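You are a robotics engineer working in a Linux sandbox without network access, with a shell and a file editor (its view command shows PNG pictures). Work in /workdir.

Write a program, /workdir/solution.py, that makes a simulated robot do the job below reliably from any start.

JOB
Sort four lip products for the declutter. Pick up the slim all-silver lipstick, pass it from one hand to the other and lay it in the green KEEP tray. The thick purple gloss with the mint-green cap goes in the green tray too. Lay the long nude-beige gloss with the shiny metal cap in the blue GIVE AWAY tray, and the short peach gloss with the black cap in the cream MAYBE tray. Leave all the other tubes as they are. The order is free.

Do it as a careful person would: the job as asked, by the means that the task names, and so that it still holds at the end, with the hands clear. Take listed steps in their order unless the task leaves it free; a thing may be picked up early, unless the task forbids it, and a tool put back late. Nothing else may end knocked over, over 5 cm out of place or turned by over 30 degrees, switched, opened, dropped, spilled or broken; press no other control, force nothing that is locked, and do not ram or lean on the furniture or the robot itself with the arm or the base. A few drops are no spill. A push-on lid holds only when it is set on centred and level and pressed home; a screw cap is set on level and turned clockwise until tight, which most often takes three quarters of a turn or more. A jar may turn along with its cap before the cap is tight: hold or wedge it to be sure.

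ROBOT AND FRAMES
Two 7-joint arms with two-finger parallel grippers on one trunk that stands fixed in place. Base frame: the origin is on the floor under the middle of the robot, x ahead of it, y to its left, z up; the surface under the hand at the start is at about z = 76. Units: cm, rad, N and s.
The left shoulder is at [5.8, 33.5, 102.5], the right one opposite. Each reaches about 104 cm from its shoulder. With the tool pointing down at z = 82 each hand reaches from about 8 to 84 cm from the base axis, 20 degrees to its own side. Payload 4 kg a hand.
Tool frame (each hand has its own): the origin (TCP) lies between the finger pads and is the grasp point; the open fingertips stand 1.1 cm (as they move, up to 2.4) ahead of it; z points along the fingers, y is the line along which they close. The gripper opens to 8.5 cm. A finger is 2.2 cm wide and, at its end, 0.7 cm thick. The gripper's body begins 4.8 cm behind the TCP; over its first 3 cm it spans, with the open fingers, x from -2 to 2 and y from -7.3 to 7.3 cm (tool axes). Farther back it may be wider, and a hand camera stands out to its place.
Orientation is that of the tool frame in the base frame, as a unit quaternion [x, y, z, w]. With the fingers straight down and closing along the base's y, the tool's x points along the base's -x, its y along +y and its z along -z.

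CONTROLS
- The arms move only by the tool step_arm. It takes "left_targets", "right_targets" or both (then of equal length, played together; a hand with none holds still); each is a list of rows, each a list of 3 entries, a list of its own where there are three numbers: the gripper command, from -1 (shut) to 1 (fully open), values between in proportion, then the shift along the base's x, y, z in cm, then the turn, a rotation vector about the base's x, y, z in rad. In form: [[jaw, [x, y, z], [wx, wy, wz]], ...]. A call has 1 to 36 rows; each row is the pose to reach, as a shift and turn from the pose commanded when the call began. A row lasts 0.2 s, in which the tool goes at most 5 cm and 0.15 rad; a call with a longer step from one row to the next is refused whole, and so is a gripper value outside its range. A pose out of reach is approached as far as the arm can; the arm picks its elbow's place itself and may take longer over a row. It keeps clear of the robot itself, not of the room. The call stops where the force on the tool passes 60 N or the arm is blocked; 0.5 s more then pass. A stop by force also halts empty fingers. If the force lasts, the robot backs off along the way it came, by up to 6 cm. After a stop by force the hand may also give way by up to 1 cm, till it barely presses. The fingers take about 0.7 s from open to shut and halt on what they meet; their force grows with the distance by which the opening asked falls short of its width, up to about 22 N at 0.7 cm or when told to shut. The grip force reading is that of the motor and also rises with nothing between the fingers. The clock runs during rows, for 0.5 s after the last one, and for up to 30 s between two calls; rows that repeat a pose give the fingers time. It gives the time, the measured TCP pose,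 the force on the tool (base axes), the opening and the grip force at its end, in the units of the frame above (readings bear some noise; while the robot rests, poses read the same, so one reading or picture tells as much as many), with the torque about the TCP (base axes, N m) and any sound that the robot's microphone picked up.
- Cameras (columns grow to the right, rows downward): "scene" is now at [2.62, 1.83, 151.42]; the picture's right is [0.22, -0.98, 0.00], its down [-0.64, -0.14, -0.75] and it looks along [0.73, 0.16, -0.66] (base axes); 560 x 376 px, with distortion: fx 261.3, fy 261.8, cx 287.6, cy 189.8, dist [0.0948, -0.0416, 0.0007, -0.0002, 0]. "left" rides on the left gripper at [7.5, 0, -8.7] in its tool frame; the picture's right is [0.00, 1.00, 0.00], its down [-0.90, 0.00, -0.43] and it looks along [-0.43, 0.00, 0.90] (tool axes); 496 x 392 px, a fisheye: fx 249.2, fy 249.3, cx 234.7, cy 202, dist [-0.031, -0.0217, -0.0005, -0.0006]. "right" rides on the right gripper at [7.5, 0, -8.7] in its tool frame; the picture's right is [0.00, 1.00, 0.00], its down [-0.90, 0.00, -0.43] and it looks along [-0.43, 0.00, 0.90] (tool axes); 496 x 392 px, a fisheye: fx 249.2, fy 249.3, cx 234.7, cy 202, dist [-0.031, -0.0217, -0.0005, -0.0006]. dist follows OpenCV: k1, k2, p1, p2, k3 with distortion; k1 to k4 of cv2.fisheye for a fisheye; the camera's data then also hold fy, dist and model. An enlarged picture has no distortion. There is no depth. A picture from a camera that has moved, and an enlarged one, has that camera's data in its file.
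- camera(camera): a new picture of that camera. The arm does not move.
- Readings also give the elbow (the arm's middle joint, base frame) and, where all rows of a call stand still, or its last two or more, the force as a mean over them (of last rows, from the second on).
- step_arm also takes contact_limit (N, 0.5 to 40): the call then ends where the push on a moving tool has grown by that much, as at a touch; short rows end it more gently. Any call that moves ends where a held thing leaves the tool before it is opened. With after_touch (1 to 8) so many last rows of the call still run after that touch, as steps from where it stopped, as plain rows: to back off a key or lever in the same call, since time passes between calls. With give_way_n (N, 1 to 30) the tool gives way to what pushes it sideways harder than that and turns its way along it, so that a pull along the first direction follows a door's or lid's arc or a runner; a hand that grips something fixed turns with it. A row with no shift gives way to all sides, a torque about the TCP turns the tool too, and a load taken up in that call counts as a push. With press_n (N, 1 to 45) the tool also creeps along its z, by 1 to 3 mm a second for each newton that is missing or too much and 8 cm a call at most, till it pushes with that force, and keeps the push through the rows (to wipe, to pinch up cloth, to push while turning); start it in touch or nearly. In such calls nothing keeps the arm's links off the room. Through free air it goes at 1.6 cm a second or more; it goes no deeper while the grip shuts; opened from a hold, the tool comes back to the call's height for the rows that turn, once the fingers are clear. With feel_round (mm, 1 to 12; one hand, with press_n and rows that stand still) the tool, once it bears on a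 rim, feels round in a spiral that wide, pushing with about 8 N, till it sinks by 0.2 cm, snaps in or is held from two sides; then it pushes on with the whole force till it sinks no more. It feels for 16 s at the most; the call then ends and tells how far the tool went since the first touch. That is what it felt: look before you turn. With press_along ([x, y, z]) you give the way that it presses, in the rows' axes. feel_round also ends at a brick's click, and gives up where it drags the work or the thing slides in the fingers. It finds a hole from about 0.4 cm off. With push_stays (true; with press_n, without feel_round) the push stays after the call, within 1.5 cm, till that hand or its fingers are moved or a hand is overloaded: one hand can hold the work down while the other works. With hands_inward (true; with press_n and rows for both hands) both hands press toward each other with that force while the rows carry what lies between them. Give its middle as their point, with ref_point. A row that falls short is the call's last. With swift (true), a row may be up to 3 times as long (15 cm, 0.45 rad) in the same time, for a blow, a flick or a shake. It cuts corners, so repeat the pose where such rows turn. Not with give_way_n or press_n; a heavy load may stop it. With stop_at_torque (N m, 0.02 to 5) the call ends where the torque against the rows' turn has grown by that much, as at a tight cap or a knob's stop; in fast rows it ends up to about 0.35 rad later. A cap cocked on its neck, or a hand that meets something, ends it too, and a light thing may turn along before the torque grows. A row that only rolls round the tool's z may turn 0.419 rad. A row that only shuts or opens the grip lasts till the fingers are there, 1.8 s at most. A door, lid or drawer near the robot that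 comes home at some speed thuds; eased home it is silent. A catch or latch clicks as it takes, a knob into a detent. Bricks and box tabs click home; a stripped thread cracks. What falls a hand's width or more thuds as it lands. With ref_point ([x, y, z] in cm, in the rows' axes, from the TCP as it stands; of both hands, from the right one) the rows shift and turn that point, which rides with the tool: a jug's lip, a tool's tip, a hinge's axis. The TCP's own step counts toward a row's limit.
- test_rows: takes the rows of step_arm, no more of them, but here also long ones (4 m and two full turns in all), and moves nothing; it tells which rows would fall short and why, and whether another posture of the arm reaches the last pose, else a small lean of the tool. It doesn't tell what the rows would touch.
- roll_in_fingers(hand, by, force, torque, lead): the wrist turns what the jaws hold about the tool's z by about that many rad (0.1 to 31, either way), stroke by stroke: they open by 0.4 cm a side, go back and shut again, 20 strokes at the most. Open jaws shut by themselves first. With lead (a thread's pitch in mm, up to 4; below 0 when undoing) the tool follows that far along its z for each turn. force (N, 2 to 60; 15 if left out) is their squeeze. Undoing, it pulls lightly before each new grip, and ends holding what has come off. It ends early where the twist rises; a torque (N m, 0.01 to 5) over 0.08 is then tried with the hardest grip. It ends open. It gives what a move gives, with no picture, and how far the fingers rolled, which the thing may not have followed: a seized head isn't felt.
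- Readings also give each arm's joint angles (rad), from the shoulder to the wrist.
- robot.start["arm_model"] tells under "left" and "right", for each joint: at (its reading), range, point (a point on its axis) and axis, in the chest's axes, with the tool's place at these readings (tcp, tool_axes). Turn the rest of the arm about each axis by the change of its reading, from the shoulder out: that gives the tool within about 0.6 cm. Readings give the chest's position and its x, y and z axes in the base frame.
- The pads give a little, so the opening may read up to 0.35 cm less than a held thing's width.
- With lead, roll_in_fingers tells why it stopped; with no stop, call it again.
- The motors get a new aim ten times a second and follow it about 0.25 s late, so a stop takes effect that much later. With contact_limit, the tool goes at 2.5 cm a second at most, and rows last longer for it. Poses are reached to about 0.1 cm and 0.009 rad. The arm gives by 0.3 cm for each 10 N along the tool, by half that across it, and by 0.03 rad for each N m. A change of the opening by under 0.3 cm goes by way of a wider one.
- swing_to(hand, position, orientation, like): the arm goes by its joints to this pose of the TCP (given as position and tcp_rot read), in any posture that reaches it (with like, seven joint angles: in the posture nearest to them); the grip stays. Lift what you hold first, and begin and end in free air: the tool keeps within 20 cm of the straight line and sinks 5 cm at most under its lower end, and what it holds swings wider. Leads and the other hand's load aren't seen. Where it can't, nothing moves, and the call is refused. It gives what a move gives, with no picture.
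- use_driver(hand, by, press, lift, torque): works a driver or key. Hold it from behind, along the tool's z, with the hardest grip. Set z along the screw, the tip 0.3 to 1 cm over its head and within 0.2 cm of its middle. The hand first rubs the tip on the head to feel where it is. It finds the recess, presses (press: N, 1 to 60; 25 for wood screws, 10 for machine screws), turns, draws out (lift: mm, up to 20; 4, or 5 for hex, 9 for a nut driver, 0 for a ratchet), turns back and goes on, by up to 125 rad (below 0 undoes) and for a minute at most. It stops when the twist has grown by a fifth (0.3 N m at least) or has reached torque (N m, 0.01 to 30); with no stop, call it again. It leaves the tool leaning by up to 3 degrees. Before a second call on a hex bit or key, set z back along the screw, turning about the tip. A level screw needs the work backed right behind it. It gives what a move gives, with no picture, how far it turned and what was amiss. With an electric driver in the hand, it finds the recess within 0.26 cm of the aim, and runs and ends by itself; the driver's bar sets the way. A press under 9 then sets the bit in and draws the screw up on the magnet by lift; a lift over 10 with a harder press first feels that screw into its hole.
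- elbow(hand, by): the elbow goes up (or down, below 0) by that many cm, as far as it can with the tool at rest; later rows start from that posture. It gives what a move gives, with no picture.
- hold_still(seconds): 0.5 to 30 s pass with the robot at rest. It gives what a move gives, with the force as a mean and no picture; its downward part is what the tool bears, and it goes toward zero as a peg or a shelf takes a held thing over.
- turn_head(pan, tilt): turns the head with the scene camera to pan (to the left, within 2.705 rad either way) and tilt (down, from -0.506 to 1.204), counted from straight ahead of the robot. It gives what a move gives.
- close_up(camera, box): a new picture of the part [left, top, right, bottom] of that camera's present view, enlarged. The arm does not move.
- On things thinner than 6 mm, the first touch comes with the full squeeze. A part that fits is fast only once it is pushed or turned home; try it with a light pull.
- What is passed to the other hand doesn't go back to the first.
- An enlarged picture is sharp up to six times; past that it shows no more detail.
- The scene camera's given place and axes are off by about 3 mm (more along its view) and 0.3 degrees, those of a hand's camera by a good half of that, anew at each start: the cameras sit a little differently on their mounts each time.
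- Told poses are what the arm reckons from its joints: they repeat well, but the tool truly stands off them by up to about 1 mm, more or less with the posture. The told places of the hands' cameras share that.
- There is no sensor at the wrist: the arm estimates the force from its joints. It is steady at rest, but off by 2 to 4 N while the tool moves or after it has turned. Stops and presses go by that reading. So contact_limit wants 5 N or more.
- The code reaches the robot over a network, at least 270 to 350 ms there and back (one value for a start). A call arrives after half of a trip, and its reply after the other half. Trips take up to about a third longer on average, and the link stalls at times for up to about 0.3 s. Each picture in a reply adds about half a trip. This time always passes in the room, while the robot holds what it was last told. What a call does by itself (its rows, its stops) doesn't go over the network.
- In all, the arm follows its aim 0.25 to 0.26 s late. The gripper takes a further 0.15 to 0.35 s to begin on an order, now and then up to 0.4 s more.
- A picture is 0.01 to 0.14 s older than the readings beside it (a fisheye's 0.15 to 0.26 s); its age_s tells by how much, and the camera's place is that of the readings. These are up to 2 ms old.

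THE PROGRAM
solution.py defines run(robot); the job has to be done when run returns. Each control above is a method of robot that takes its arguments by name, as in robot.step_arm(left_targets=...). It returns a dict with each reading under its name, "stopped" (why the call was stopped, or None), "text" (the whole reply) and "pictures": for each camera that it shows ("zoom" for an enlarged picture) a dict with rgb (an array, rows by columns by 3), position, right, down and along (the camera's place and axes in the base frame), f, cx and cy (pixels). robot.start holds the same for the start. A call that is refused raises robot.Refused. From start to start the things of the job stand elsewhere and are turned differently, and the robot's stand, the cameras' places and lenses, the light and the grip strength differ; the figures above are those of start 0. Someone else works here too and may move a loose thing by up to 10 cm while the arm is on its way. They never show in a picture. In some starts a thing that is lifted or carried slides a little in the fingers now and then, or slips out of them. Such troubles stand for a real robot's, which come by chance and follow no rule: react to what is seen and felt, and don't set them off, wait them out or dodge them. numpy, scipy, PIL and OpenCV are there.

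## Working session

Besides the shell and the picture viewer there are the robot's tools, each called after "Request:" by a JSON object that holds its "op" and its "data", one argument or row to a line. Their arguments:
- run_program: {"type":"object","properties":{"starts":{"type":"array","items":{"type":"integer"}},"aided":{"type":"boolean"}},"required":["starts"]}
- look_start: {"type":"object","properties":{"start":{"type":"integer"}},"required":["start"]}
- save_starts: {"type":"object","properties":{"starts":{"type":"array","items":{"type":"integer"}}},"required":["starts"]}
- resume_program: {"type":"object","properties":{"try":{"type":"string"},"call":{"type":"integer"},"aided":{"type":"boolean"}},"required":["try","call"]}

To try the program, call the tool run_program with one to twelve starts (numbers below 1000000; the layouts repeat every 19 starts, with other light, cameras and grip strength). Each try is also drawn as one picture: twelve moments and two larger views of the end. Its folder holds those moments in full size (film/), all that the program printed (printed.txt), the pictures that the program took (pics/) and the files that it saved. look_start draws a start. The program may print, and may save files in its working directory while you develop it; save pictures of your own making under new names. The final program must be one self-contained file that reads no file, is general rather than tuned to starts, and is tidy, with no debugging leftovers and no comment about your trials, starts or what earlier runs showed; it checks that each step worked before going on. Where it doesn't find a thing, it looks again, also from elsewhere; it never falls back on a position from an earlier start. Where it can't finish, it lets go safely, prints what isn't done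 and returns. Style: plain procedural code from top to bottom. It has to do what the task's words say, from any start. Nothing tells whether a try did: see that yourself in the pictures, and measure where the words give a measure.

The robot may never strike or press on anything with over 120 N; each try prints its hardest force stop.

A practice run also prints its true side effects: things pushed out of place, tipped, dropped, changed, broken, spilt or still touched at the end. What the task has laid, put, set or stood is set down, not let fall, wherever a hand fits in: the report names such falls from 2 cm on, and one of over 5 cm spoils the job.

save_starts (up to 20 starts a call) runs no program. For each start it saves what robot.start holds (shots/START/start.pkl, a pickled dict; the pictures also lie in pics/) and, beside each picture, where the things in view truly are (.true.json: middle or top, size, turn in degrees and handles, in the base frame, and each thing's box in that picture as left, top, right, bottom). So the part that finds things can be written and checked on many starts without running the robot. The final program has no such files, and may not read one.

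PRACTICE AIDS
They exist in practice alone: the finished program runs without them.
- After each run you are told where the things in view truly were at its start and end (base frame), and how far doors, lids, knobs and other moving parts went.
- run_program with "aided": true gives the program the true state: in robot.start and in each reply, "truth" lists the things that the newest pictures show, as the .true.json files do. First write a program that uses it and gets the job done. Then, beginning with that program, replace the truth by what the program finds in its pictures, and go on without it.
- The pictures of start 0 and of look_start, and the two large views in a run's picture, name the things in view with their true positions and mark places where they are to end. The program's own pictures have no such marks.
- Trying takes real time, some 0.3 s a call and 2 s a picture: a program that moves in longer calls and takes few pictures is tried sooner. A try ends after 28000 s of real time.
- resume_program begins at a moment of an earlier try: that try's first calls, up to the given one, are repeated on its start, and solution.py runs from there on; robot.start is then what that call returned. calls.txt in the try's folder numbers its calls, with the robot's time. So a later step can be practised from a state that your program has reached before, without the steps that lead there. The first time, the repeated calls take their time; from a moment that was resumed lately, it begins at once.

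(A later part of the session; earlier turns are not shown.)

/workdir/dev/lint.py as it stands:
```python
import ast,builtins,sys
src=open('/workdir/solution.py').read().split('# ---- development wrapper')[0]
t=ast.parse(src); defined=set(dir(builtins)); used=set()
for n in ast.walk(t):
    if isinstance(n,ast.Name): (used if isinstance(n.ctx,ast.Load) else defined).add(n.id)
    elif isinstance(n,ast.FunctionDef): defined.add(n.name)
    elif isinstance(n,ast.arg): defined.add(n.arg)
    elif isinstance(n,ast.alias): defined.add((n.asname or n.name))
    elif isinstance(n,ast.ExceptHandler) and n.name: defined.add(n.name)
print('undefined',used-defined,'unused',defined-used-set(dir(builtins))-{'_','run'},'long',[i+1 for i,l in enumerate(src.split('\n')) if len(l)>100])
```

```bash
cd /workdir; ls; cat build.sh; wc -l src/*; cat src/p3.py
```

```text
build.sh
dev
final_020.py
pics
runs
shots
solution.py
src
src_010
src_013
src_018
start0
v
#!/bin/sh
cd /workdir
if [ "$1" = final ]; then cat src/p1.py src/p2.py src/p3.py > solution.py; else cat src/p1.py src/p2.py src/p3.py src/dbg.py $1 > solution.py; fi
python -c "exec(open('solution.py').read())" && wc -l solution.py
python dev/lint.py
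  100 src/dbg.py
   33 src/inject.py
   15 src/inject2.py
    9 src/inject3.py
  458 src/p1.py
  295 src/p2.py
  396 src/p3.py
   12 src/resume.py
 1318 total


# ---------------------------------------------------------------- moving and looking

def pose_of(rig, hand):
    axes = Rotation.from_quat(rig["reading"][f"{hand}_tcp_rot"]).as_matrix()
    return np.append(rig["reading"][f"{hand}_position"], tool_angles(axes))


def turn_between(begin, end):
    return Rotation.from_matrix(tool_axes(end[3:]) @ tool_axes(begin[3:]).T).as_rotvec()


def play(rig, hand, path, **options):
    """Take a hand along a list of poses, of which the first is where it stands."""
    jaw = float(np.clip(2 * rig["opening"][hand] / FULL_OPENING - 1, -1, 1))
    for first in range(0, len(path) - 1, 36):
        rows = [[jaw, (pose - path[first])[:3].tolist(), turn_between(path[first], pose).tolist()]
                for pose in path[first + 1:first + 37]]
        rig["reading"] = rig["robot"].step_arm(**{f"{hand}_targets": rows}, **options)
        if rig["reading"]["stopped"]:
            break


def set_opening(rig, hand, opening):
    rig["opening"][hand] = opening
    play(rig, hand, [pose_of(rig, hand)] * 4)


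def release(rig, hand, gap=RELEASE_GAP):
    set_opening(rig, hand, rig["held"].pop(hand)["width"] + 2 * gap)


def check_holds(rig):
    """Raise if the width of a hand's fingers shows that the tube it should hold is not there."""
    for hand, grip in rig["held"].items():
        if not -0.6 < rig["reading"][f"{hand}_grip_width"] - grip["width"] < 0.3:
            release(rig, hand, gap=1.0)
            raise RuntimeError(f"the {hand} hand has not got the {grip['name']}")


def close_on(rig, hand, grip):
    set_opening(rig, hand, grip["width"] - 1.1)
    rig["held"][hand] = grip
    check_holds(rig)


def follow(rig, hand, path, short_by=0.5, **options):
    """Go along a path; raise if the hand ends short of it or a tube is lost."""
    path = path[:1] + [within_reach(hand, pose) for pose in path[1:]]
    play(rig, hand, path + path[-1:], **options)
    check_holds(rig)
    reached = pose_of(rig, hand)
    if (np.linalg.norm((reached - path[-1])[:3]) > short_by
            or np.linalg.norm(turn_between(reached, path[-1])) > 0.06):
        raise RuntimeError(f"the {hand} hand stopped short")


def move(rig, hand, *goals, **options):
    follow(rig, hand, path_through(pose_of(rig, hand), goals), **options)


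def carry(rig, scene, hand, *goals):
    path = path_through(pose_of(rig, hand), goals)
    follow(rig, hand, with_room_to_sag(scene, rig["held"][hand], path))


def aloft(pose):
    """The pose, lifted above the things on the table."""
    return raised(pose, max(TRAVEL_HEIGHT - pose[2], 0))


def park(rig, hand):
    """Bring an empty hand out to its own side, where it hides nothing."""
    goal = PARK_POSE * [1, SIDE[hand], 1, 1, 1, 1]
    pose = pose_of(rig, hand)
    if np.abs(pose - goal).max() < 0.5:
        return
    if pose[2] < TRAVEL_HEIGHT - 1:
        clear = raised(pose, 0, back=5)
        move(rig, hand, clear, aloft(clear), short_by=3)
    turn = Rotation.from_matrix(tool_axes(goal[3:])).as_quat()
    try:
        rig["reading"] = rig["robot"].swing_to(hand=hand, position=goal[:3].tolist(),
                                               orientation=turn.tolist(), like=PARK_JOINTS)
    except rig["robot"].Refused:
        move(rig, hand, goal, short_by=10)


def travel(rig, hand, goal, opening):
    """Bring an empty hand to a pose, with the other hand out of its way."""
    if OTHER[hand] not in rig["held"]:
        park(rig, OTHER[hand])
    rig["opening"][hand] = opening
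    pose = pose_of(rig, hand)
    far = np.linalg.norm((goal - pose)[:2]) > 12
    overhead = [aloft(pose), aloft(goal)] if far else []
    move(rig, hand, *overhead, goal)


def hand_picture(rig, hand):
    """A picture from a hand's camera, with the grippers blanked out."""
    picture = rig["robot"].camera(camera=hand)["pictures"][hand]
    tone = tones(picture["rgb"])
    for owner in SIDE:
        for box in hand_boxes(rig["reading"][f"{owner}_grip_width"])[:12]:
            tone[silhouette(picture, to_base(pose_of(rig, owner), box))] = np.nan
    return dict(picture, tone=tone)


def measure_tray(scene, colour, pictures):
    """Note and return where a tray stands now; None if it is not in the pictures."""
    last = scene["trays"].get(colour)
    tray = (last and fit_tray(last, pictures)) or find_tray(colour, pictures)
    if tray:
        scene["trays"][colour] = tray
        # The tubes that lie in a tray go along when it is moved.
        for tube in (scene["tubes"][name] for name in scene["done"]):
            if last and TUBES[tube["name"]]["tray"] == colour:
                turn = wrap(2 * (tray["angle"] - last["angle"])) / 2
                offset = Rotation.from_rotvec(turn * UP).apply(tube["at"] - last["at"])
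                tube.update(at=tray["at"] + offset, angle=tube["angle"] + turn)
    return tray


def map_clutter(scene, without=None):
    scene["clutter"] = clutter_map(scene["pictures"], scene["trays"], WORK_MIDDLE,
                                   WORK_HALF_SIZE + 12, 0.25, without)


def survey(rig, scene):
    """Park both hands and take the table in: one whole picture and four enlarged parts."""
    for hand in SIDE:
        park(rig, hand)
    if scene["surveyed"] == rig["reading"]["time"]:
        return
    scene["surveyed"] = rig["reading"]["time"]
    whole = rig["robot"].camera(camera="scene")["pictures"]["scene"]
    rows, columns = whole["rgb"].shape[:2]
    pictures = [whole]
    for quarter in itertools.product((-0.5, 0.5), repeat=2):
        middle = WORK_MIDDLE + np.append(quarter * WORK_HALF_SIZE, 0)
        column, row = project(whole, plane_grid(middle, WORK_HALF_SIZE / 2 + 1, 2.0))
        box = np.clip([column.min(), row.min(), column.max(), row.max()], 0, [columns, rows] * 2)
        reply = rig["robot"].close_up(camera="scene", box=box.astype(int).tolist())
        pictures.append(reply["pictures"]["zoom"])
    scene["pictures"] = [dict(picture, tone=tones(picture["rgb"])) for picture in pictures]
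    for colour in TRAYS:
        measure_tray(scene, colour, scene["pictures"])
    map_clutter(scene)


def close_looks(rig, scene, spots):
    """Pictures of the spots in turn, each with its spot, from whichever hand gets there."""
    for spot in spots:
        cost, hand, pose = best_view(scene, np.append(spot[:2], TABLE))
        if cost < np.inf:
            travel(rig, hand, pose, FULL_OPENING)
            yield [hand_picture(rig, hand)], spot


def locate_tray(rig, scene, colour):
    """Make sure that a tray's place is known, searching with the hand cameras if need be."""
    if colour in scene["trays"]:
        return
    spots = plane_grid(WORK_MIDDLE, (18, 27), 18.0).reshape(-1, 3)[::-1]
    if not any(measure_tray(scene, colour, close) for close, _ in close_looks(rig, scene, spots)):
        raise LookupError(f"the {colour} tray is not to be seen")


def seen_in_tray(scene, name, pictures):
    """Whether a tube has both ends inside its own tray; None if it is not seen there at all."""
    tray = measure_tray(scene, TUBES[name]["tray"], pictures)
    tube = tray and find_tube(scene, name, pictures, tray["at"], (7, 7), among_others=False)
    if not tube:
        return None
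    scene["tubes"][name] = tube
    ends = tube["at"] + np.outer((-0.5, 0.5), TUBES[name]["length"] * direction(tube["angle"]))
    return outside(tray, TRAY_INNER, 1.0, ends).max() < 0.3


def is_sorted(rig, scene, name, pictures=None):
    """Whether a tube lies in its own tray, by these pictures or else by close looks."""
    if name == TO_PASS and not scene["passed"]:
        return False
    if pictures and seen_in_tray(scene, name, pictures):
        return True
    spots = scene["trays"][TUBES[name]["tray"]]["at"] + [[0, 0, 0], [-3, 6, 0], [-3, -6, 0]]
    for close, _ in close_looks(rig, scene, spots):
        inside = seen_in_tray(scene, name, close)
        if inside is not None:
            return inside
    return False


def locate_tube(rig, scene, name):
    """Find a tube in the survey, or else with the hand cameras, the likeliest places first.

    The same sighting in the survey is believed only a few times, in case it is a false one.
    """
    tube = find_tube(scene, name, scene["pictures"], WORK_MIDDLE, WORK_HALF_SIZE)
    if tube and sum(np.linalg.norm(tube["at"] - at) < 2 for at in scene["sightings"][name]) < 3:
        scene["sightings"][name].append(tube["at"])
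        return tube
    last = scene["tubes"][name]["at"] if name in scene["tubes"] else WORK_MIDDLE
    spots = plane_grid(WORK_MIDDLE - [3, 0, 0], (24, 32), 16.0).reshape(-1, 3)
    spots = sorted(spots, key=lambda spot: np.linalg.norm(spot - last))
    likely = [thing["at"] for thing in (tube, *scene["trays"].values()) if thing]
    for pictures, spot in close_looks(rig, scene, [last, *likely, *spots]):
        tube = find_tube(scene, name, pictures, spot, (14, 14))
        if tube:
            return tube
    raise LookupError(f"the {name} is not to be seen")


# ---------------------------------------------------------------- the job

def pick_up(rig, scene, tube):
    """Pick a tube up with the hand that suits it best, and return that hand."""
    name = tube["name"]
    choices = grip_choices(scene, name)
    grip = best_grasp(scene, tube, scene["pictures"], choices)
    for _ in range(3):
        planned, expected = grip, tube["at"]
        travel(rig, grip["hand"], view_pose(grip, tube, 4, back=5), max(grip["opening"], 5))
        pictures = [hand_picture(rig, grip["hand"])]
        for colour, tray in scene["trays"].items():
            if outside(tray, TRAY_OUTER, 1.5, expected) < 4:
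                measure_tray(scene, colour, pictures)
        tube = find_tube(scene, name, pictures, expected, (12, 12))
        if not tube:
            raise RuntimeError(f"the {name} is not where it was seen")
        scene["tubes"][name] = tube
        grip = best_grasp(scene, tube, pictures, choices, planned)
        change = np.abs(grip["pose"] - planned["pose"])
        if grip["hand"] == planned["hand"] and change[:3].max() < 2.5 and change[3:].max() < 0.3:
            break

    hand, expected = grip["hand"], tube["at"]
    travel(rig, hand, view_pose(grip, tube, 3.5, back=1), grip["opening"])
    picture = without_trays(hand_picture(rig, hand), scene["trays"])
    tube = fit_tube(TUBES[name], [picture], expected, tube["angle"])
    if tube["score"] < 0.3 or np.linalg.norm(tube["at"] - expected) > 1:
        raise RuntimeError(f"the {name} has moved")
    pose = grasp_pose(grip, tube)
    try:
        move(rig, hand, raised(pose, 3))
        move(rig, hand, pose, short_by=0.3, contact_limit=10)
        close_on(rig, hand, grip)
    except RuntimeError:
        scene["failed"].append(pose[:3])
        raise
    move(rig, hand, raised(pose, TABLE + CARRY_HEIGHT - tube["at"][2]))
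    return hand


def pass_over(rig, scene, giver):
    """Pass the held tube to the other hand, low over free table, and return that hand."""
    receiver = OTHER[giver]
    for _ in range(3):
        given = rig["held"][giver]
        taken = receiving_grip(scene, given)
        giver_pose, receiver_pose = handover_poses(scene, given, taken)
        carry(rig, scene, giver, np.append(giver_pose[:2], pose_of(rig, giver)[2:]), giver_pose)
        travel(rig, receiver, raised(receiver_pose, 0, back=7), taken["width"] + 2.8)
        seen = measure_grip(given, pose_of(rig, giver), hand_picture(rig, receiver))
        if (np.abs(seen["middle"] - given["middle"]).max() < 0.5
                and abs(seen["pitch"] - given["pitch"]) < 0.09):
            break
        rig["held"][giver] = seen
    else:
        raise RuntimeError(f"the {TO_PASS} does not sit still in the {giver} hand")
    move(rig, receiver, raised(receiver_pose, 0, back=3))
    move(rig, receiver, receiver_pose, short_by=0.5, contact_limit=10)
    close_on(rig, receiver, taken)
    release(rig, giver, gap=0.8)
    check_holds(rig)
    scene["passed"] = True
    park(rig, giver)
    return receiver


def carry_to(rig, scene, hand, pose):
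    """Level the held tube, then carry it, just clear of the trays, to above a pose."""
    grip = rig["held"][hand]
    now = pose_of(rig, hand)
    level = np.array([*now[:4], pose[4], 0])
    level[:3] += to_base(now, grip["middle"]) - to_base(level, grip["middle"])
    height = TABLE + CARRY_HEIGHT + TUBES[grip["name"]]["radius"]
    goals = [raised(goal, height - to_base(goal, grip["middle"])[2]) for goal in (level, pose)]
    if np.linalg.norm((pose - now)[:2]) > 12:
        goals.insert(1, way_round(scene, hand, grip, *goals))
    carry(rig, scene, hand, *goals)


def set_down(rig, scene, hand, pose):
    """Lower the held tube to a pose, let it go and draw the hand back."""
    carry_to(rig, scene, hand, pose)
    move(rig, hand, pose, short_by=0.8, contact_limit=8)
    release(rig, hand)
    move(rig, hand, raised(pose, 3.5))
    travel(rig, hand, raised(pose, 4, back=7), FULL_OPENING)


def lay_on_table(rig, scene, hand):
    grip = rig["held"][hand]
    _, pose = best_place(scene, hand, grip, free_area(scene))
    if pose is None:
        raise RuntimeError(f"there is no free place for the {grip['name']}")
    set_down(rig, scene, hand, pose)


def lay_in_tray(rig, scene, hand):
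    """Lay the held tube in its tray, after a close look at the tray and what lies in it."""
    grip = rig["held"][hand]
    name, colour = grip["name"], TUBES[grip["name"]]["tray"]
    moved = np.inf
    for _ in range(4):
        tray = scene["trays"][colour]
        _, pose = best_place(scene, hand, grip, tray)
        if pose is None:
            raise RuntimeError(f"the {hand} hand finds no place in the {colour} tray")
        if moved < 2:
            break
        carry_to(rig, scene, hand, pose)
        if not measure_tray(scene, colour, [hand_picture(rig, hand)]):
            del scene["trays"][colour]
            raise RuntimeError(f"the {colour} tray is not where it was seen")
        moved = np.linalg.norm(scene["trays"][colour]["at"] - tray["at"])
    set_down(rig, scene, hand, pose)
    if not is_sorted(rig, scene, name, [hand_picture(rig, hand)]):
        raise RuntimeError(f"the {name} is not seen in the {colour} tray")
    scene["done"].add(name)


def advance(rig, scene, name):
    """See whether a tube is sorted; if it is not, take it a step further."""
    colour = TUBES[name]["tray"]
    survey(rig, scene)
    locate_tray(rig, scene, colour)
    if name in scene["done"] and is_sorted(rig, scene, name, scene["pictures"]):
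        return
    scene["done"].discard(name)
    tube = scene["tubes"][name] = locate_tube(rig, scene, name)
    in_tray = outside(scene["trays"][colour], TRAY_OUTER, 1.5, tube["at"]) < 0
    if in_tray and is_sorted(rig, scene, name):
        scene["done"].add(name)
        return
    hand = pick_up(rig, scene, tube)
    map_clutter(scene, without=tube)
    if rig["held"][hand]["next"] == "hand":
        hand = pass_over(rig, scene, hand)
    if rig["held"][hand]["next"] == "tray":
        lay_in_tray(rig, scene, hand)
    else:
        lay_on_table(rig, scene, hand)


def let_go(rig, scene):
    """Lay down whatever is still held: on free table, or failing that where the hand is."""
    for hand in list(rig["held"]):
        try:
            park(rig, OTHER[hand])
            lay_on_table(rig, scene, hand)
        except (RuntimeError, rig["robot"].Refused):
            if hand in rig["held"]:
                pose = pose_of(rig, hand)
                play(rig, hand, np.linspace(pose, raised(pose, TABLE - pose[2]), 20),
                     contact_limit=8)
                release(rig, hand)


def run(robot):
    rig = {"robot": robot, "reading": robot.turn_head(pan=0.0, tilt=0.83), "held": {},
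           "opening": dict.fromkeys(SIDE, FULL_OPENING)}
    scene = {"tubes": {}, "trays": {}, "done": set(), "passed": False, "receiver": None,
             "surveyed": None, "sightings": {name: [] for name in TUBES}, "failed": []}
    # The second round checks that every tube still lies in its tray, and mends what does not.
    for name in [*TUBES, *TUBES]:
        for _ in range(TRIES):
            try:
                advance(rig, scene, name)
            except (RuntimeError, LookupError, robot.Refused) as trouble:
                print(f"A step failed: {trouble}.")
                let_go(rig, scene)
                if isinstance(trouble, LookupError):
                    break
            if name in scene["done"]:
                break
    for hand in SIDE:
        with contextlib.suppress(RuntimeError, robot.Refused):
            park(rig, hand)
    if not scene["passed"]:
        print(f"Not done: the {TO_PASS} was not passed from one hand to the other.")
    for name in sorted(TUBES.keys() - scene["done"]):
        print(f"Not done: the {name} is not in the {TUBES[name]['tray']} tray.")
```

```bash
cd /workdir; cat src/p2.py
```

```text
# ---------------------------------------------------------------- planning

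def wrist_offset(hand, places, angles):
    """The way from the shoulder to the wrist when the tool is at these places."""
    return places - WRIST_TO_TCP * tool_axes(angles)[:, 2] - LEFT_SHOULDER * [1, SIDE[hand], 1]


def within_reach(hand, pose):
    """The pose, drawn in as far as needed to keep the elbow bent."""
    x, y, z = wrist_offset(hand, pose[:3], pose[3:])
    excess = max(np.hypot(x, y) - np.sqrt(LONGEST_STRETCH ** 2 - z ** 2), 0)
    return np.append(pose[:3] - excess * direction(np.arctan2(y, x)), pose[3:])


def strain(hand, places, angles):
    """The cost of holding the tool at these places and angles; infinite out of reach."""
    wrist = wrist_offset(hand, places, angles)
    stretch = np.linalg.norm(wrist, axis=-1)
    twist = np.abs(angles[0] - np.arctan2(wrist[..., 1], wrist[..., 0]))
    cost = 0.4 * np.maximum(stretch - 69, 0) ** 2 + np.maximum(twist - 1.5, 0)
    in_reach = (stretch > 33) & (stretch < LONGEST_STRETCH) & (twist < 2.25)
    return np.where(in_reach, cost, np.inf)


def crowding(room):
    """The cost of having only this much room."""
    return 8 * np.maximum(0.8 - room, 0) ** 2 + 0.3 * np.maximum(2 - room, 0)


def room_for(scene, name, points):
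    """The least distance of each set of points from tray walls, other tubes and tall things."""
    height = points[..., 2] - TABLE
    clutter = scene["clutter"]
    behind = seen_at_level(clutter["eye"], points, TABLE + 0.7)
    # A thing that stands as high as a point covers the table from its foot to behind it.
    tall = np.max([clutter_distance(clutter, place)
                   for place in (points, (points + behind) / 2, behind)], axis=0) - 1
    among_tubes = name in scene["tubes"] and outside(scene["tubes"][name], (9, 9), 9, points) < 0
    gaps = [np.where((height < 4) | among_tubes, 20, tall)]
    for tray in scene["trays"].values():
        wall = np.abs(outside(tray, (TRAY_INNER + TRAY_OUTER) / 2, 1.3, points)) - 0.35
        gaps.append(np.maximum(wall, height - TRAY_HEIGHT))
    for other in scene["done"] - {name}:
        shape = TUBES[other]
        beside = outside(scene["tubes"][other], (shape["length"] / 2, shape["radius"]), 0, points)
        gaps.append(np.maximum(beside, height - TRAY_FLOOR - 2 * shape["radius"]))
    return np.min(gaps, axis=0).min(axis=-1)


def make_grip(name, pitch, shift=0.0, by_ends=False, deeper=0.0):
    """How a tube sits in the tool frame when it lies level and the tool has that pitch.

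    The pads reach down nearly to the tube's underside, or by deeper more, and meet it
    shift ahead of its middle. The axis points toward the cap.
    """
    shape = TUBES[name]
    width = shape["length"] if by_ends else 2 * shape["radius"]
    sin, cos = np.sin(pitch), np.cos(pitch)
    ahead, above = np.array([cos, 0, sin]), np.array([sin, 0, -cos])
    depth = shape["radius"] - PAD_CLEARANCE + deeper
    contact = min(2.2, depth / max(sin, 0.01)) / cos
    middle = ([-1.1, 0, tip_reach(width)] + depth * above
              + (contact / 2 - depth * sin / cos - shift) * ahead)
    return {"name": name, "width": width, "pitch": pitch, "by_ends": by_ends, "middle": middle,
            "axis": np.array([0, 1, 0]) if by_ends else ahead}


def best_place(scene, hand, grip, area, step=0.3):
    """Cost and tool pose for laying a held tube down in a tray or an area of that size."""
    name = grip["name"]
    length, radius = TUBES[name]["length"], TUBES[name]["radius"]
    middle = np.append(area["at"][:2], floor_under(scene["trays"], area["at"]) + radius)
    spots = plane_grid(middle, (5.4, 2.7), step, level_axes(area["angle"])).reshape(-1, 3)
    gripper = np.vstack(hand_boxes(grip["width"] + 2 * RELEASE_GAP)) - grip["middle"]
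    shared = any(TUBES[other]["tray"] == TUBES[name]["tray"]
                 for other in TUBES.keys() - scene["done"] - {name})
    leans = [(grip["pitch"], roll) for roll in (0, 0.13, -0.13, 0.26, -0.26)]
    if grip["by_ends"]:
        leans = [(pitch, 0) for pitch in PITCHES]
    best = (np.inf, None)
    for lean, heading in itertools.product(leans, area.get("headings", HEADINGS)):
        angles = (heading, *lean)
        axes = tool_axes(angles)
        body, along = gripper @ axes.T, axes @ grip["axis"]
        across = np.cross(UP, along)
        drop = max(PAD_CLEARANCE - radius - body[:, 2].min(), 0)
        places = spots + drop * UP - axes @ grip["middle"]
        outline = np.array([part * length * along + side * radius * across
                            for part in np.linspace(-0.5, 0.5, 9) for side in (1, -1)])
        margin = -outside(area, TRAY_INNER, 1.0, spots[:, None] + outline[[0, 1, -2, -1]]).max(1)
        cost = strain(hand, places, angles) + 3 * drop + 0.02 * np.hypot(*(spots - middle).T[:2])
        cost += 1.5 * shared * np.maximum(2.2 - np.abs((spots - middle) @ across), 0)
        hopeful = (margin > 0.25) & (drop < 0.9) & (cost + crowding(margin) < best[0])
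        for batch in np.array_split(np.flatnonzero(hopeful), 4):
            batch = batch[cost[batch] + crowding(margin[batch]) < best[0]]
            if len(batch):
                total = cost[batch] + sum(
                    crowding(room_for(scene, name, spots[batch, None] + points))
                    for points in (outline, body + drop * UP))
                if total.min() < best[0]:
                    best = (total.min(), np.append(places[batch[total.argmin()]], angles))
    return best


def laying_cost(scene, hand, grip):
    """A quick estimate of the cost of getting a tube, held so, into its tray."""
    tray = scene["trays"][TUBES[grip["name"]]["tray"]]
    return 2 * grip["pitch"] + best_place(scene, hand, grip, tray, step=0.9)[0]


def grasp_pose(grip, tube):
    """The tool pose at which a lying tube sits in the fingers as the grip says."""
    heading = wrap(tube["angle"] + np.arctan2(grip["axis"][1], grip["axis"][0]))
    angles = (heading, grip["pitch"], 0)
    return np.append(tube["at"] - tool_axes(angles) @ grip["middle"], angles)


def view_pose(grip, tube, height, back):
    """A pose short of a grasp, from which the hand camera sees the whole tube."""
    centred = make_grip(grip["name"], grip["pitch"], by_ends=grip["by_ends"])
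    return raised(grasp_pose(dict(centred, axis=grip["axis"]), tube), height, back)


def grip_choices(scene, name):
    """The grips that may be taken on a tube, each with its "hand", its "cost" and what is "next".

    A grip that cannot go on to the "tray" or to the other "hand" goes to the "table",
    where the tube can be picked up in a better way.
    """
    giving = name == TO_PASS and not scene["passed"]
    hands = [scene["receiver"]] if name == TO_PASS and scene["passed"] else list(SIDE)
    style = RECEIVER_GRIP if giving else {}
    costs = {(hand, pitch): laying_cost(scene, hand, make_grip(name, pitch, **style))
             for hand in hands for pitch in PITCHES}
    least = min(costs.values())
    if least == np.inf:
        raise RuntimeError(f"the tray for the {name} is out of reach")
    if giving:
        scene["receiver"], costs = min(costs, key=costs.get)[0], {}
    offers = []
    length = TUBES[name]["length"]
    farthest = int(length / 2 - 0.7)
    for hand in hands:
        for pitch, shift in itertools.product(PITCHES, range(-farthest, farthest + 1)):
            cost = costs.get((hand, pitch), np.inf)
            offers.append((hand, make_grip(name, pitch, shift), cost, 0.6 * abs(shift)))
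        if giving and hand != scene["receiver"]:
            for pitch in PITCHES[:4]:
                offers.append((hand, make_grip(name, pitch, GIVER_SHIFT), least + 2 * pitch, 0))
        if length < FULL_OPENING:
            extra = 1.5 if length < FULL_OPENING - 1.5 else LAST_RESORT_COST
            for shift in (0, 0.6, -0.6):
                grip = make_grip(name, 0, shift, by_ends=True)
                offers.append((hand, grip, laying_cost(scene, hand, grip), extra + abs(shift)))
    choices = []
    for hand, grip, cost, extra in offers:
        cost, goal = min((cost, "hand" if giving else "tray"),
                         (least + REGRASP_COST + 2 * grip["pitch"], "table"))
        choices += [dict(grip, hand=hand, axis=way * grip["axis"], cost=cost + extra, next=goal)
                    for way in (1, -1)]
    return sorted(choices, key=lambda grip: grip["cost"])


def best_grasp(scene, tube, pictures, grips, planned=None):
    """The grip, with its "pose" and "opening", that picks a tube up and spares its neighbours."""
    near = clutter_map(pictures, scene["trays"], tube["at"], (10, 10), 0.1, without=tube)
    best = {"cost": np.inf}
    for grip, gap in itertools.product(grips, (1.2, 0.7, 0.4)):
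        pose = grasp_pose(grip, tube)
        opening = min(grip["width"] + 2 * gap, FULL_OPENING)
        cost = grip["cost"] + strain(grip["hand"], pose[:3] + 4 * UP, pose[3:]) + crowding(gap)
        cost += FAILED_GRASP_COST * sum(np.linalg.norm(pose[:3] - at) < 1 for at in scene["failed"])
        if planned and (grip["hand"] != planned["hand"] or abs(pose[3] - planned["pose"][3]) > 1):
            cost += CHANGE_OF_PLAN_COST
        if cost < best["cost"]:
            points = to_base(pose, np.vstack(hand_boxes(opening) + hand_boxes(grip["width"])))
            low = points[points[:, 2] < TABLE + 1.6]
            room = room_for(scene, tube["name"], points)
            cost += crowding(room) + crowding(clutter_distance(near, low).min())
            cost += 2 * LAST_RESORT_COST * (room < 0.1)
            if cost < best["cost"]:
                best = dict(grip, cost=cost, pose=pose, opening=opening)
    if best["cost"] == np.inf:
        raise RuntimeError(f"the {tube['name']} is out of reach")
    return best


def free_area(scene):
    """An empty piece of table that both hands reach, for tubes lying crosswise."""
    spots = plane_grid(np.array([50.0, 0.0, TABLE]), (6, 14), 1.0).reshape(-1, 3)
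    room = np.min([clutter_distance(scene["clutter"], spots),
                   *(outside(tray, TRAY_OUTER, 1.5, spots) for tray in scene["trays"].values())],
                  axis=0)
    worth = np.minimum(room, 11) - 0.2 * np.linalg.norm(spots - spots.mean(axis=0), axis=1)
    return {"at": spots[worth.argmax()], "angle": np.pi / 2, "headings": (np.pi / 2, -np.pi / 2)}


def way_round(scene, hand, grip, begin, end):
    """A pose between two others that leads a held tube round other things, not over them."""
    poses = np.linspace(begin, end, 21)
    tube = grip["middle"] + np.outer((-0.4, 0, 0.4), TUBES[grip["name"]]["length"] * grip["axis"])
    tube_way, hand_way = (np.array([to_base(pose, points) for pose in poses])
                          for points in (tube, np.vstack(hand_boxes(grip["width"]))))
    bulge = 1 - np.abs(np.linspace(-1, 1, len(poses)))[:, None, None]
    halfway = poses[len(poses) // 2]

    def cost(shift):
        way = tube_way + bulge * shift
        risk = np.clip(1 - clutter_distance(scene["clutter"], way) / 2, 0, 1).sum(axis=1)
        for tray in scene["trays"].values():
            risk += 0.25 * (outside(tray, TRAY_OUTER, 1.5, way) < 1).sum(axis=1)
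        steps = np.linalg.norm(np.gradient(way[:, 1], axis=0), axis=1)
        room = room_for(scene, grip["name"], hand_way + bulge * shift)
        return ((risk + 0.25) @ steps + crowding(room).sum()
                + min(strain(hand, halfway[:3] + shift, halfway[3:]), 10))

    shifts = plane_grid(np.zeros(3), (24, 24), 4.0).reshape(-1, 3)
    return np.append(halfway[:3] + min(shifts, key=cost), halfway[3:])


def path_through(begin, goals):
    """Poses, one for each row, that lead smoothly from begin through the goals."""
    path = [begin]
    for goal in goals:
        change = goal - path[-1]
        count = 2 + int(max(np.linalg.norm(change[:3]) / 2.6, np.abs(change[3:]).sum() / 0.085))
        eased = (1 - np.cos(np.linspace(0, np.pi, count + 1)[1:])) / 2
        path.extend(path[-1] + np.outer(eased, change))
    return path


def with_room_to_sag(scene, grip, path):
    """The path, lifted where the long end of a tube held off its middle passes over things."""
    overhang = (grip["middle"] - make_grip(grip["name"], grip["pitch"])["middle"]) @ grip["axis"]
    long_end = np.sign(overhang) * TUBES[grip["name"]]["length"] / 2 * grip["axis"]
    way = np.array([to_base(pose, grip["middle"] + np.linspace(0, long_end, 4)) for pose in path])
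    crossing = clutter_distance(scene["clutter"], way).min(axis=1) < 1
    for tray in scene["trays"].values():
        crossing |= ((outside(tray, TRAY_OUTER, 1.5, way).min(axis=1) < 1.5)
                     & (outside(tray, TRAY_INNER, 1.0, way).max(axis=1) > 0))
    rows = np.arange(len(path))
    rows_apart = np.abs(rows[:, None] - rows[crossing]).min(axis=1, initial=4)
    lifts = (TRAY_HEIGHT + 0.4) * min(abs(overhang) / 2, 1) * np.minimum(4 - rows_apart, 3) / 3
    return [path[0], *map(raised, path, lifts), path[-1]]


def receiving_grip(scene, given):
    """The grip that takes the lipstick by its free end and suits the tray best."""
    ahead = given["axis"] * np.sign(given["axis"][0])
    held_at = (make_grip(TO_PASS, 0)["middle"] - given["middle"]) @ ahead
    if held_at < 0.8:
        raise RuntimeError(f"too little of the {TO_PASS} stands out to take it over")
    style = dict(RECEIVER_GRIP, shift=min(RECEIVER_GRIP["shift"], held_at - PADS_APART))
    grips = [make_grip(TO_PASS, max(pitch, given["pitch"]), **style) for pitch in PITCHES]
    taken = min(grips, key=lambda grip: laying_cost(scene, scene["receiver"], grip))
    return dict(taken, axis=taken["axis"] * np.sign(given["axis"][0]), next="tray")


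def measure_grip(grip, pose, picture):
    """How the lipstick really sits in a hand at that pose, from a side view of its free end."""
    axes = tool_axes(pose[3:])
    sin, cos = np.sin(grip["pitch"]), np.cos(grip["pitch"])
    plane = np.array([[cos, 0, sin], [sin, 0, -cos]]) @ axes.T
    middle, turn, score = fit_in_plane(FREE_END, [picture], to_base(pose, grip["middle"]), plane,
                                       (2.5, 2.5), range(-40, 41, 2))
    if score < 0.3:
        raise RuntimeError(f"the free end of the {TO_PASS} is not to be seen")
    return dict(grip, pitch=grip["pitch"] - turn, middle=(middle - pose[:3]) @ axes,
                axis=Rotation.from_rotvec([0, turn, 0]).apply(grip["axis"]))


def handover_poses(scene, given, taken):
    """Poses of the giving and the receiving hand, leaning toward each other at a right angle."""
    lean = SIDE[scene["receiver"]] * np.pi / 4
    receiver_axes = tool_axes((0, 0, -lean))
    tilt = receiver_axes @ tool_axes((0, taken["pitch"], -lean)).T
    giver_axes = tilt @ tool_axes((0, given["pitch"], lean))
    middle = free_area(scene)["at"] + (CARRY_HEIGHT + 0.5) * UP
    return [np.append(middle - axes @ grip["middle"], tool_angles(axes))
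            for axes, grip in ((giver_axes, given), (receiver_axes, taken))]


def best_view(scene, spot):
    """Cost, hand and tool pose for a look at a spot with a hand camera."""
    views = []
    for hand, pitch in itertools.product(SIDE, PITCHES):
        x, y, _ = spot - LEFT_SHOULDER * [1, SIDE[hand], 1]
        angles = (np.arctan2(y, x), pitch, 0)
        pose = np.append(spot + 4 * UP - 10 * tool_axes(angles)[:, 2], angles)
        room = room_for(scene, None, to_base(pose, np.vstack(hand_boxes(FULL_OPENING))))
        cost = strain(hand, pose[:3], angles) + pitch if room > 1 else np.inf
        views.append((cost, hand, pose))
    return min(views, key=lambda view: view[0])
```

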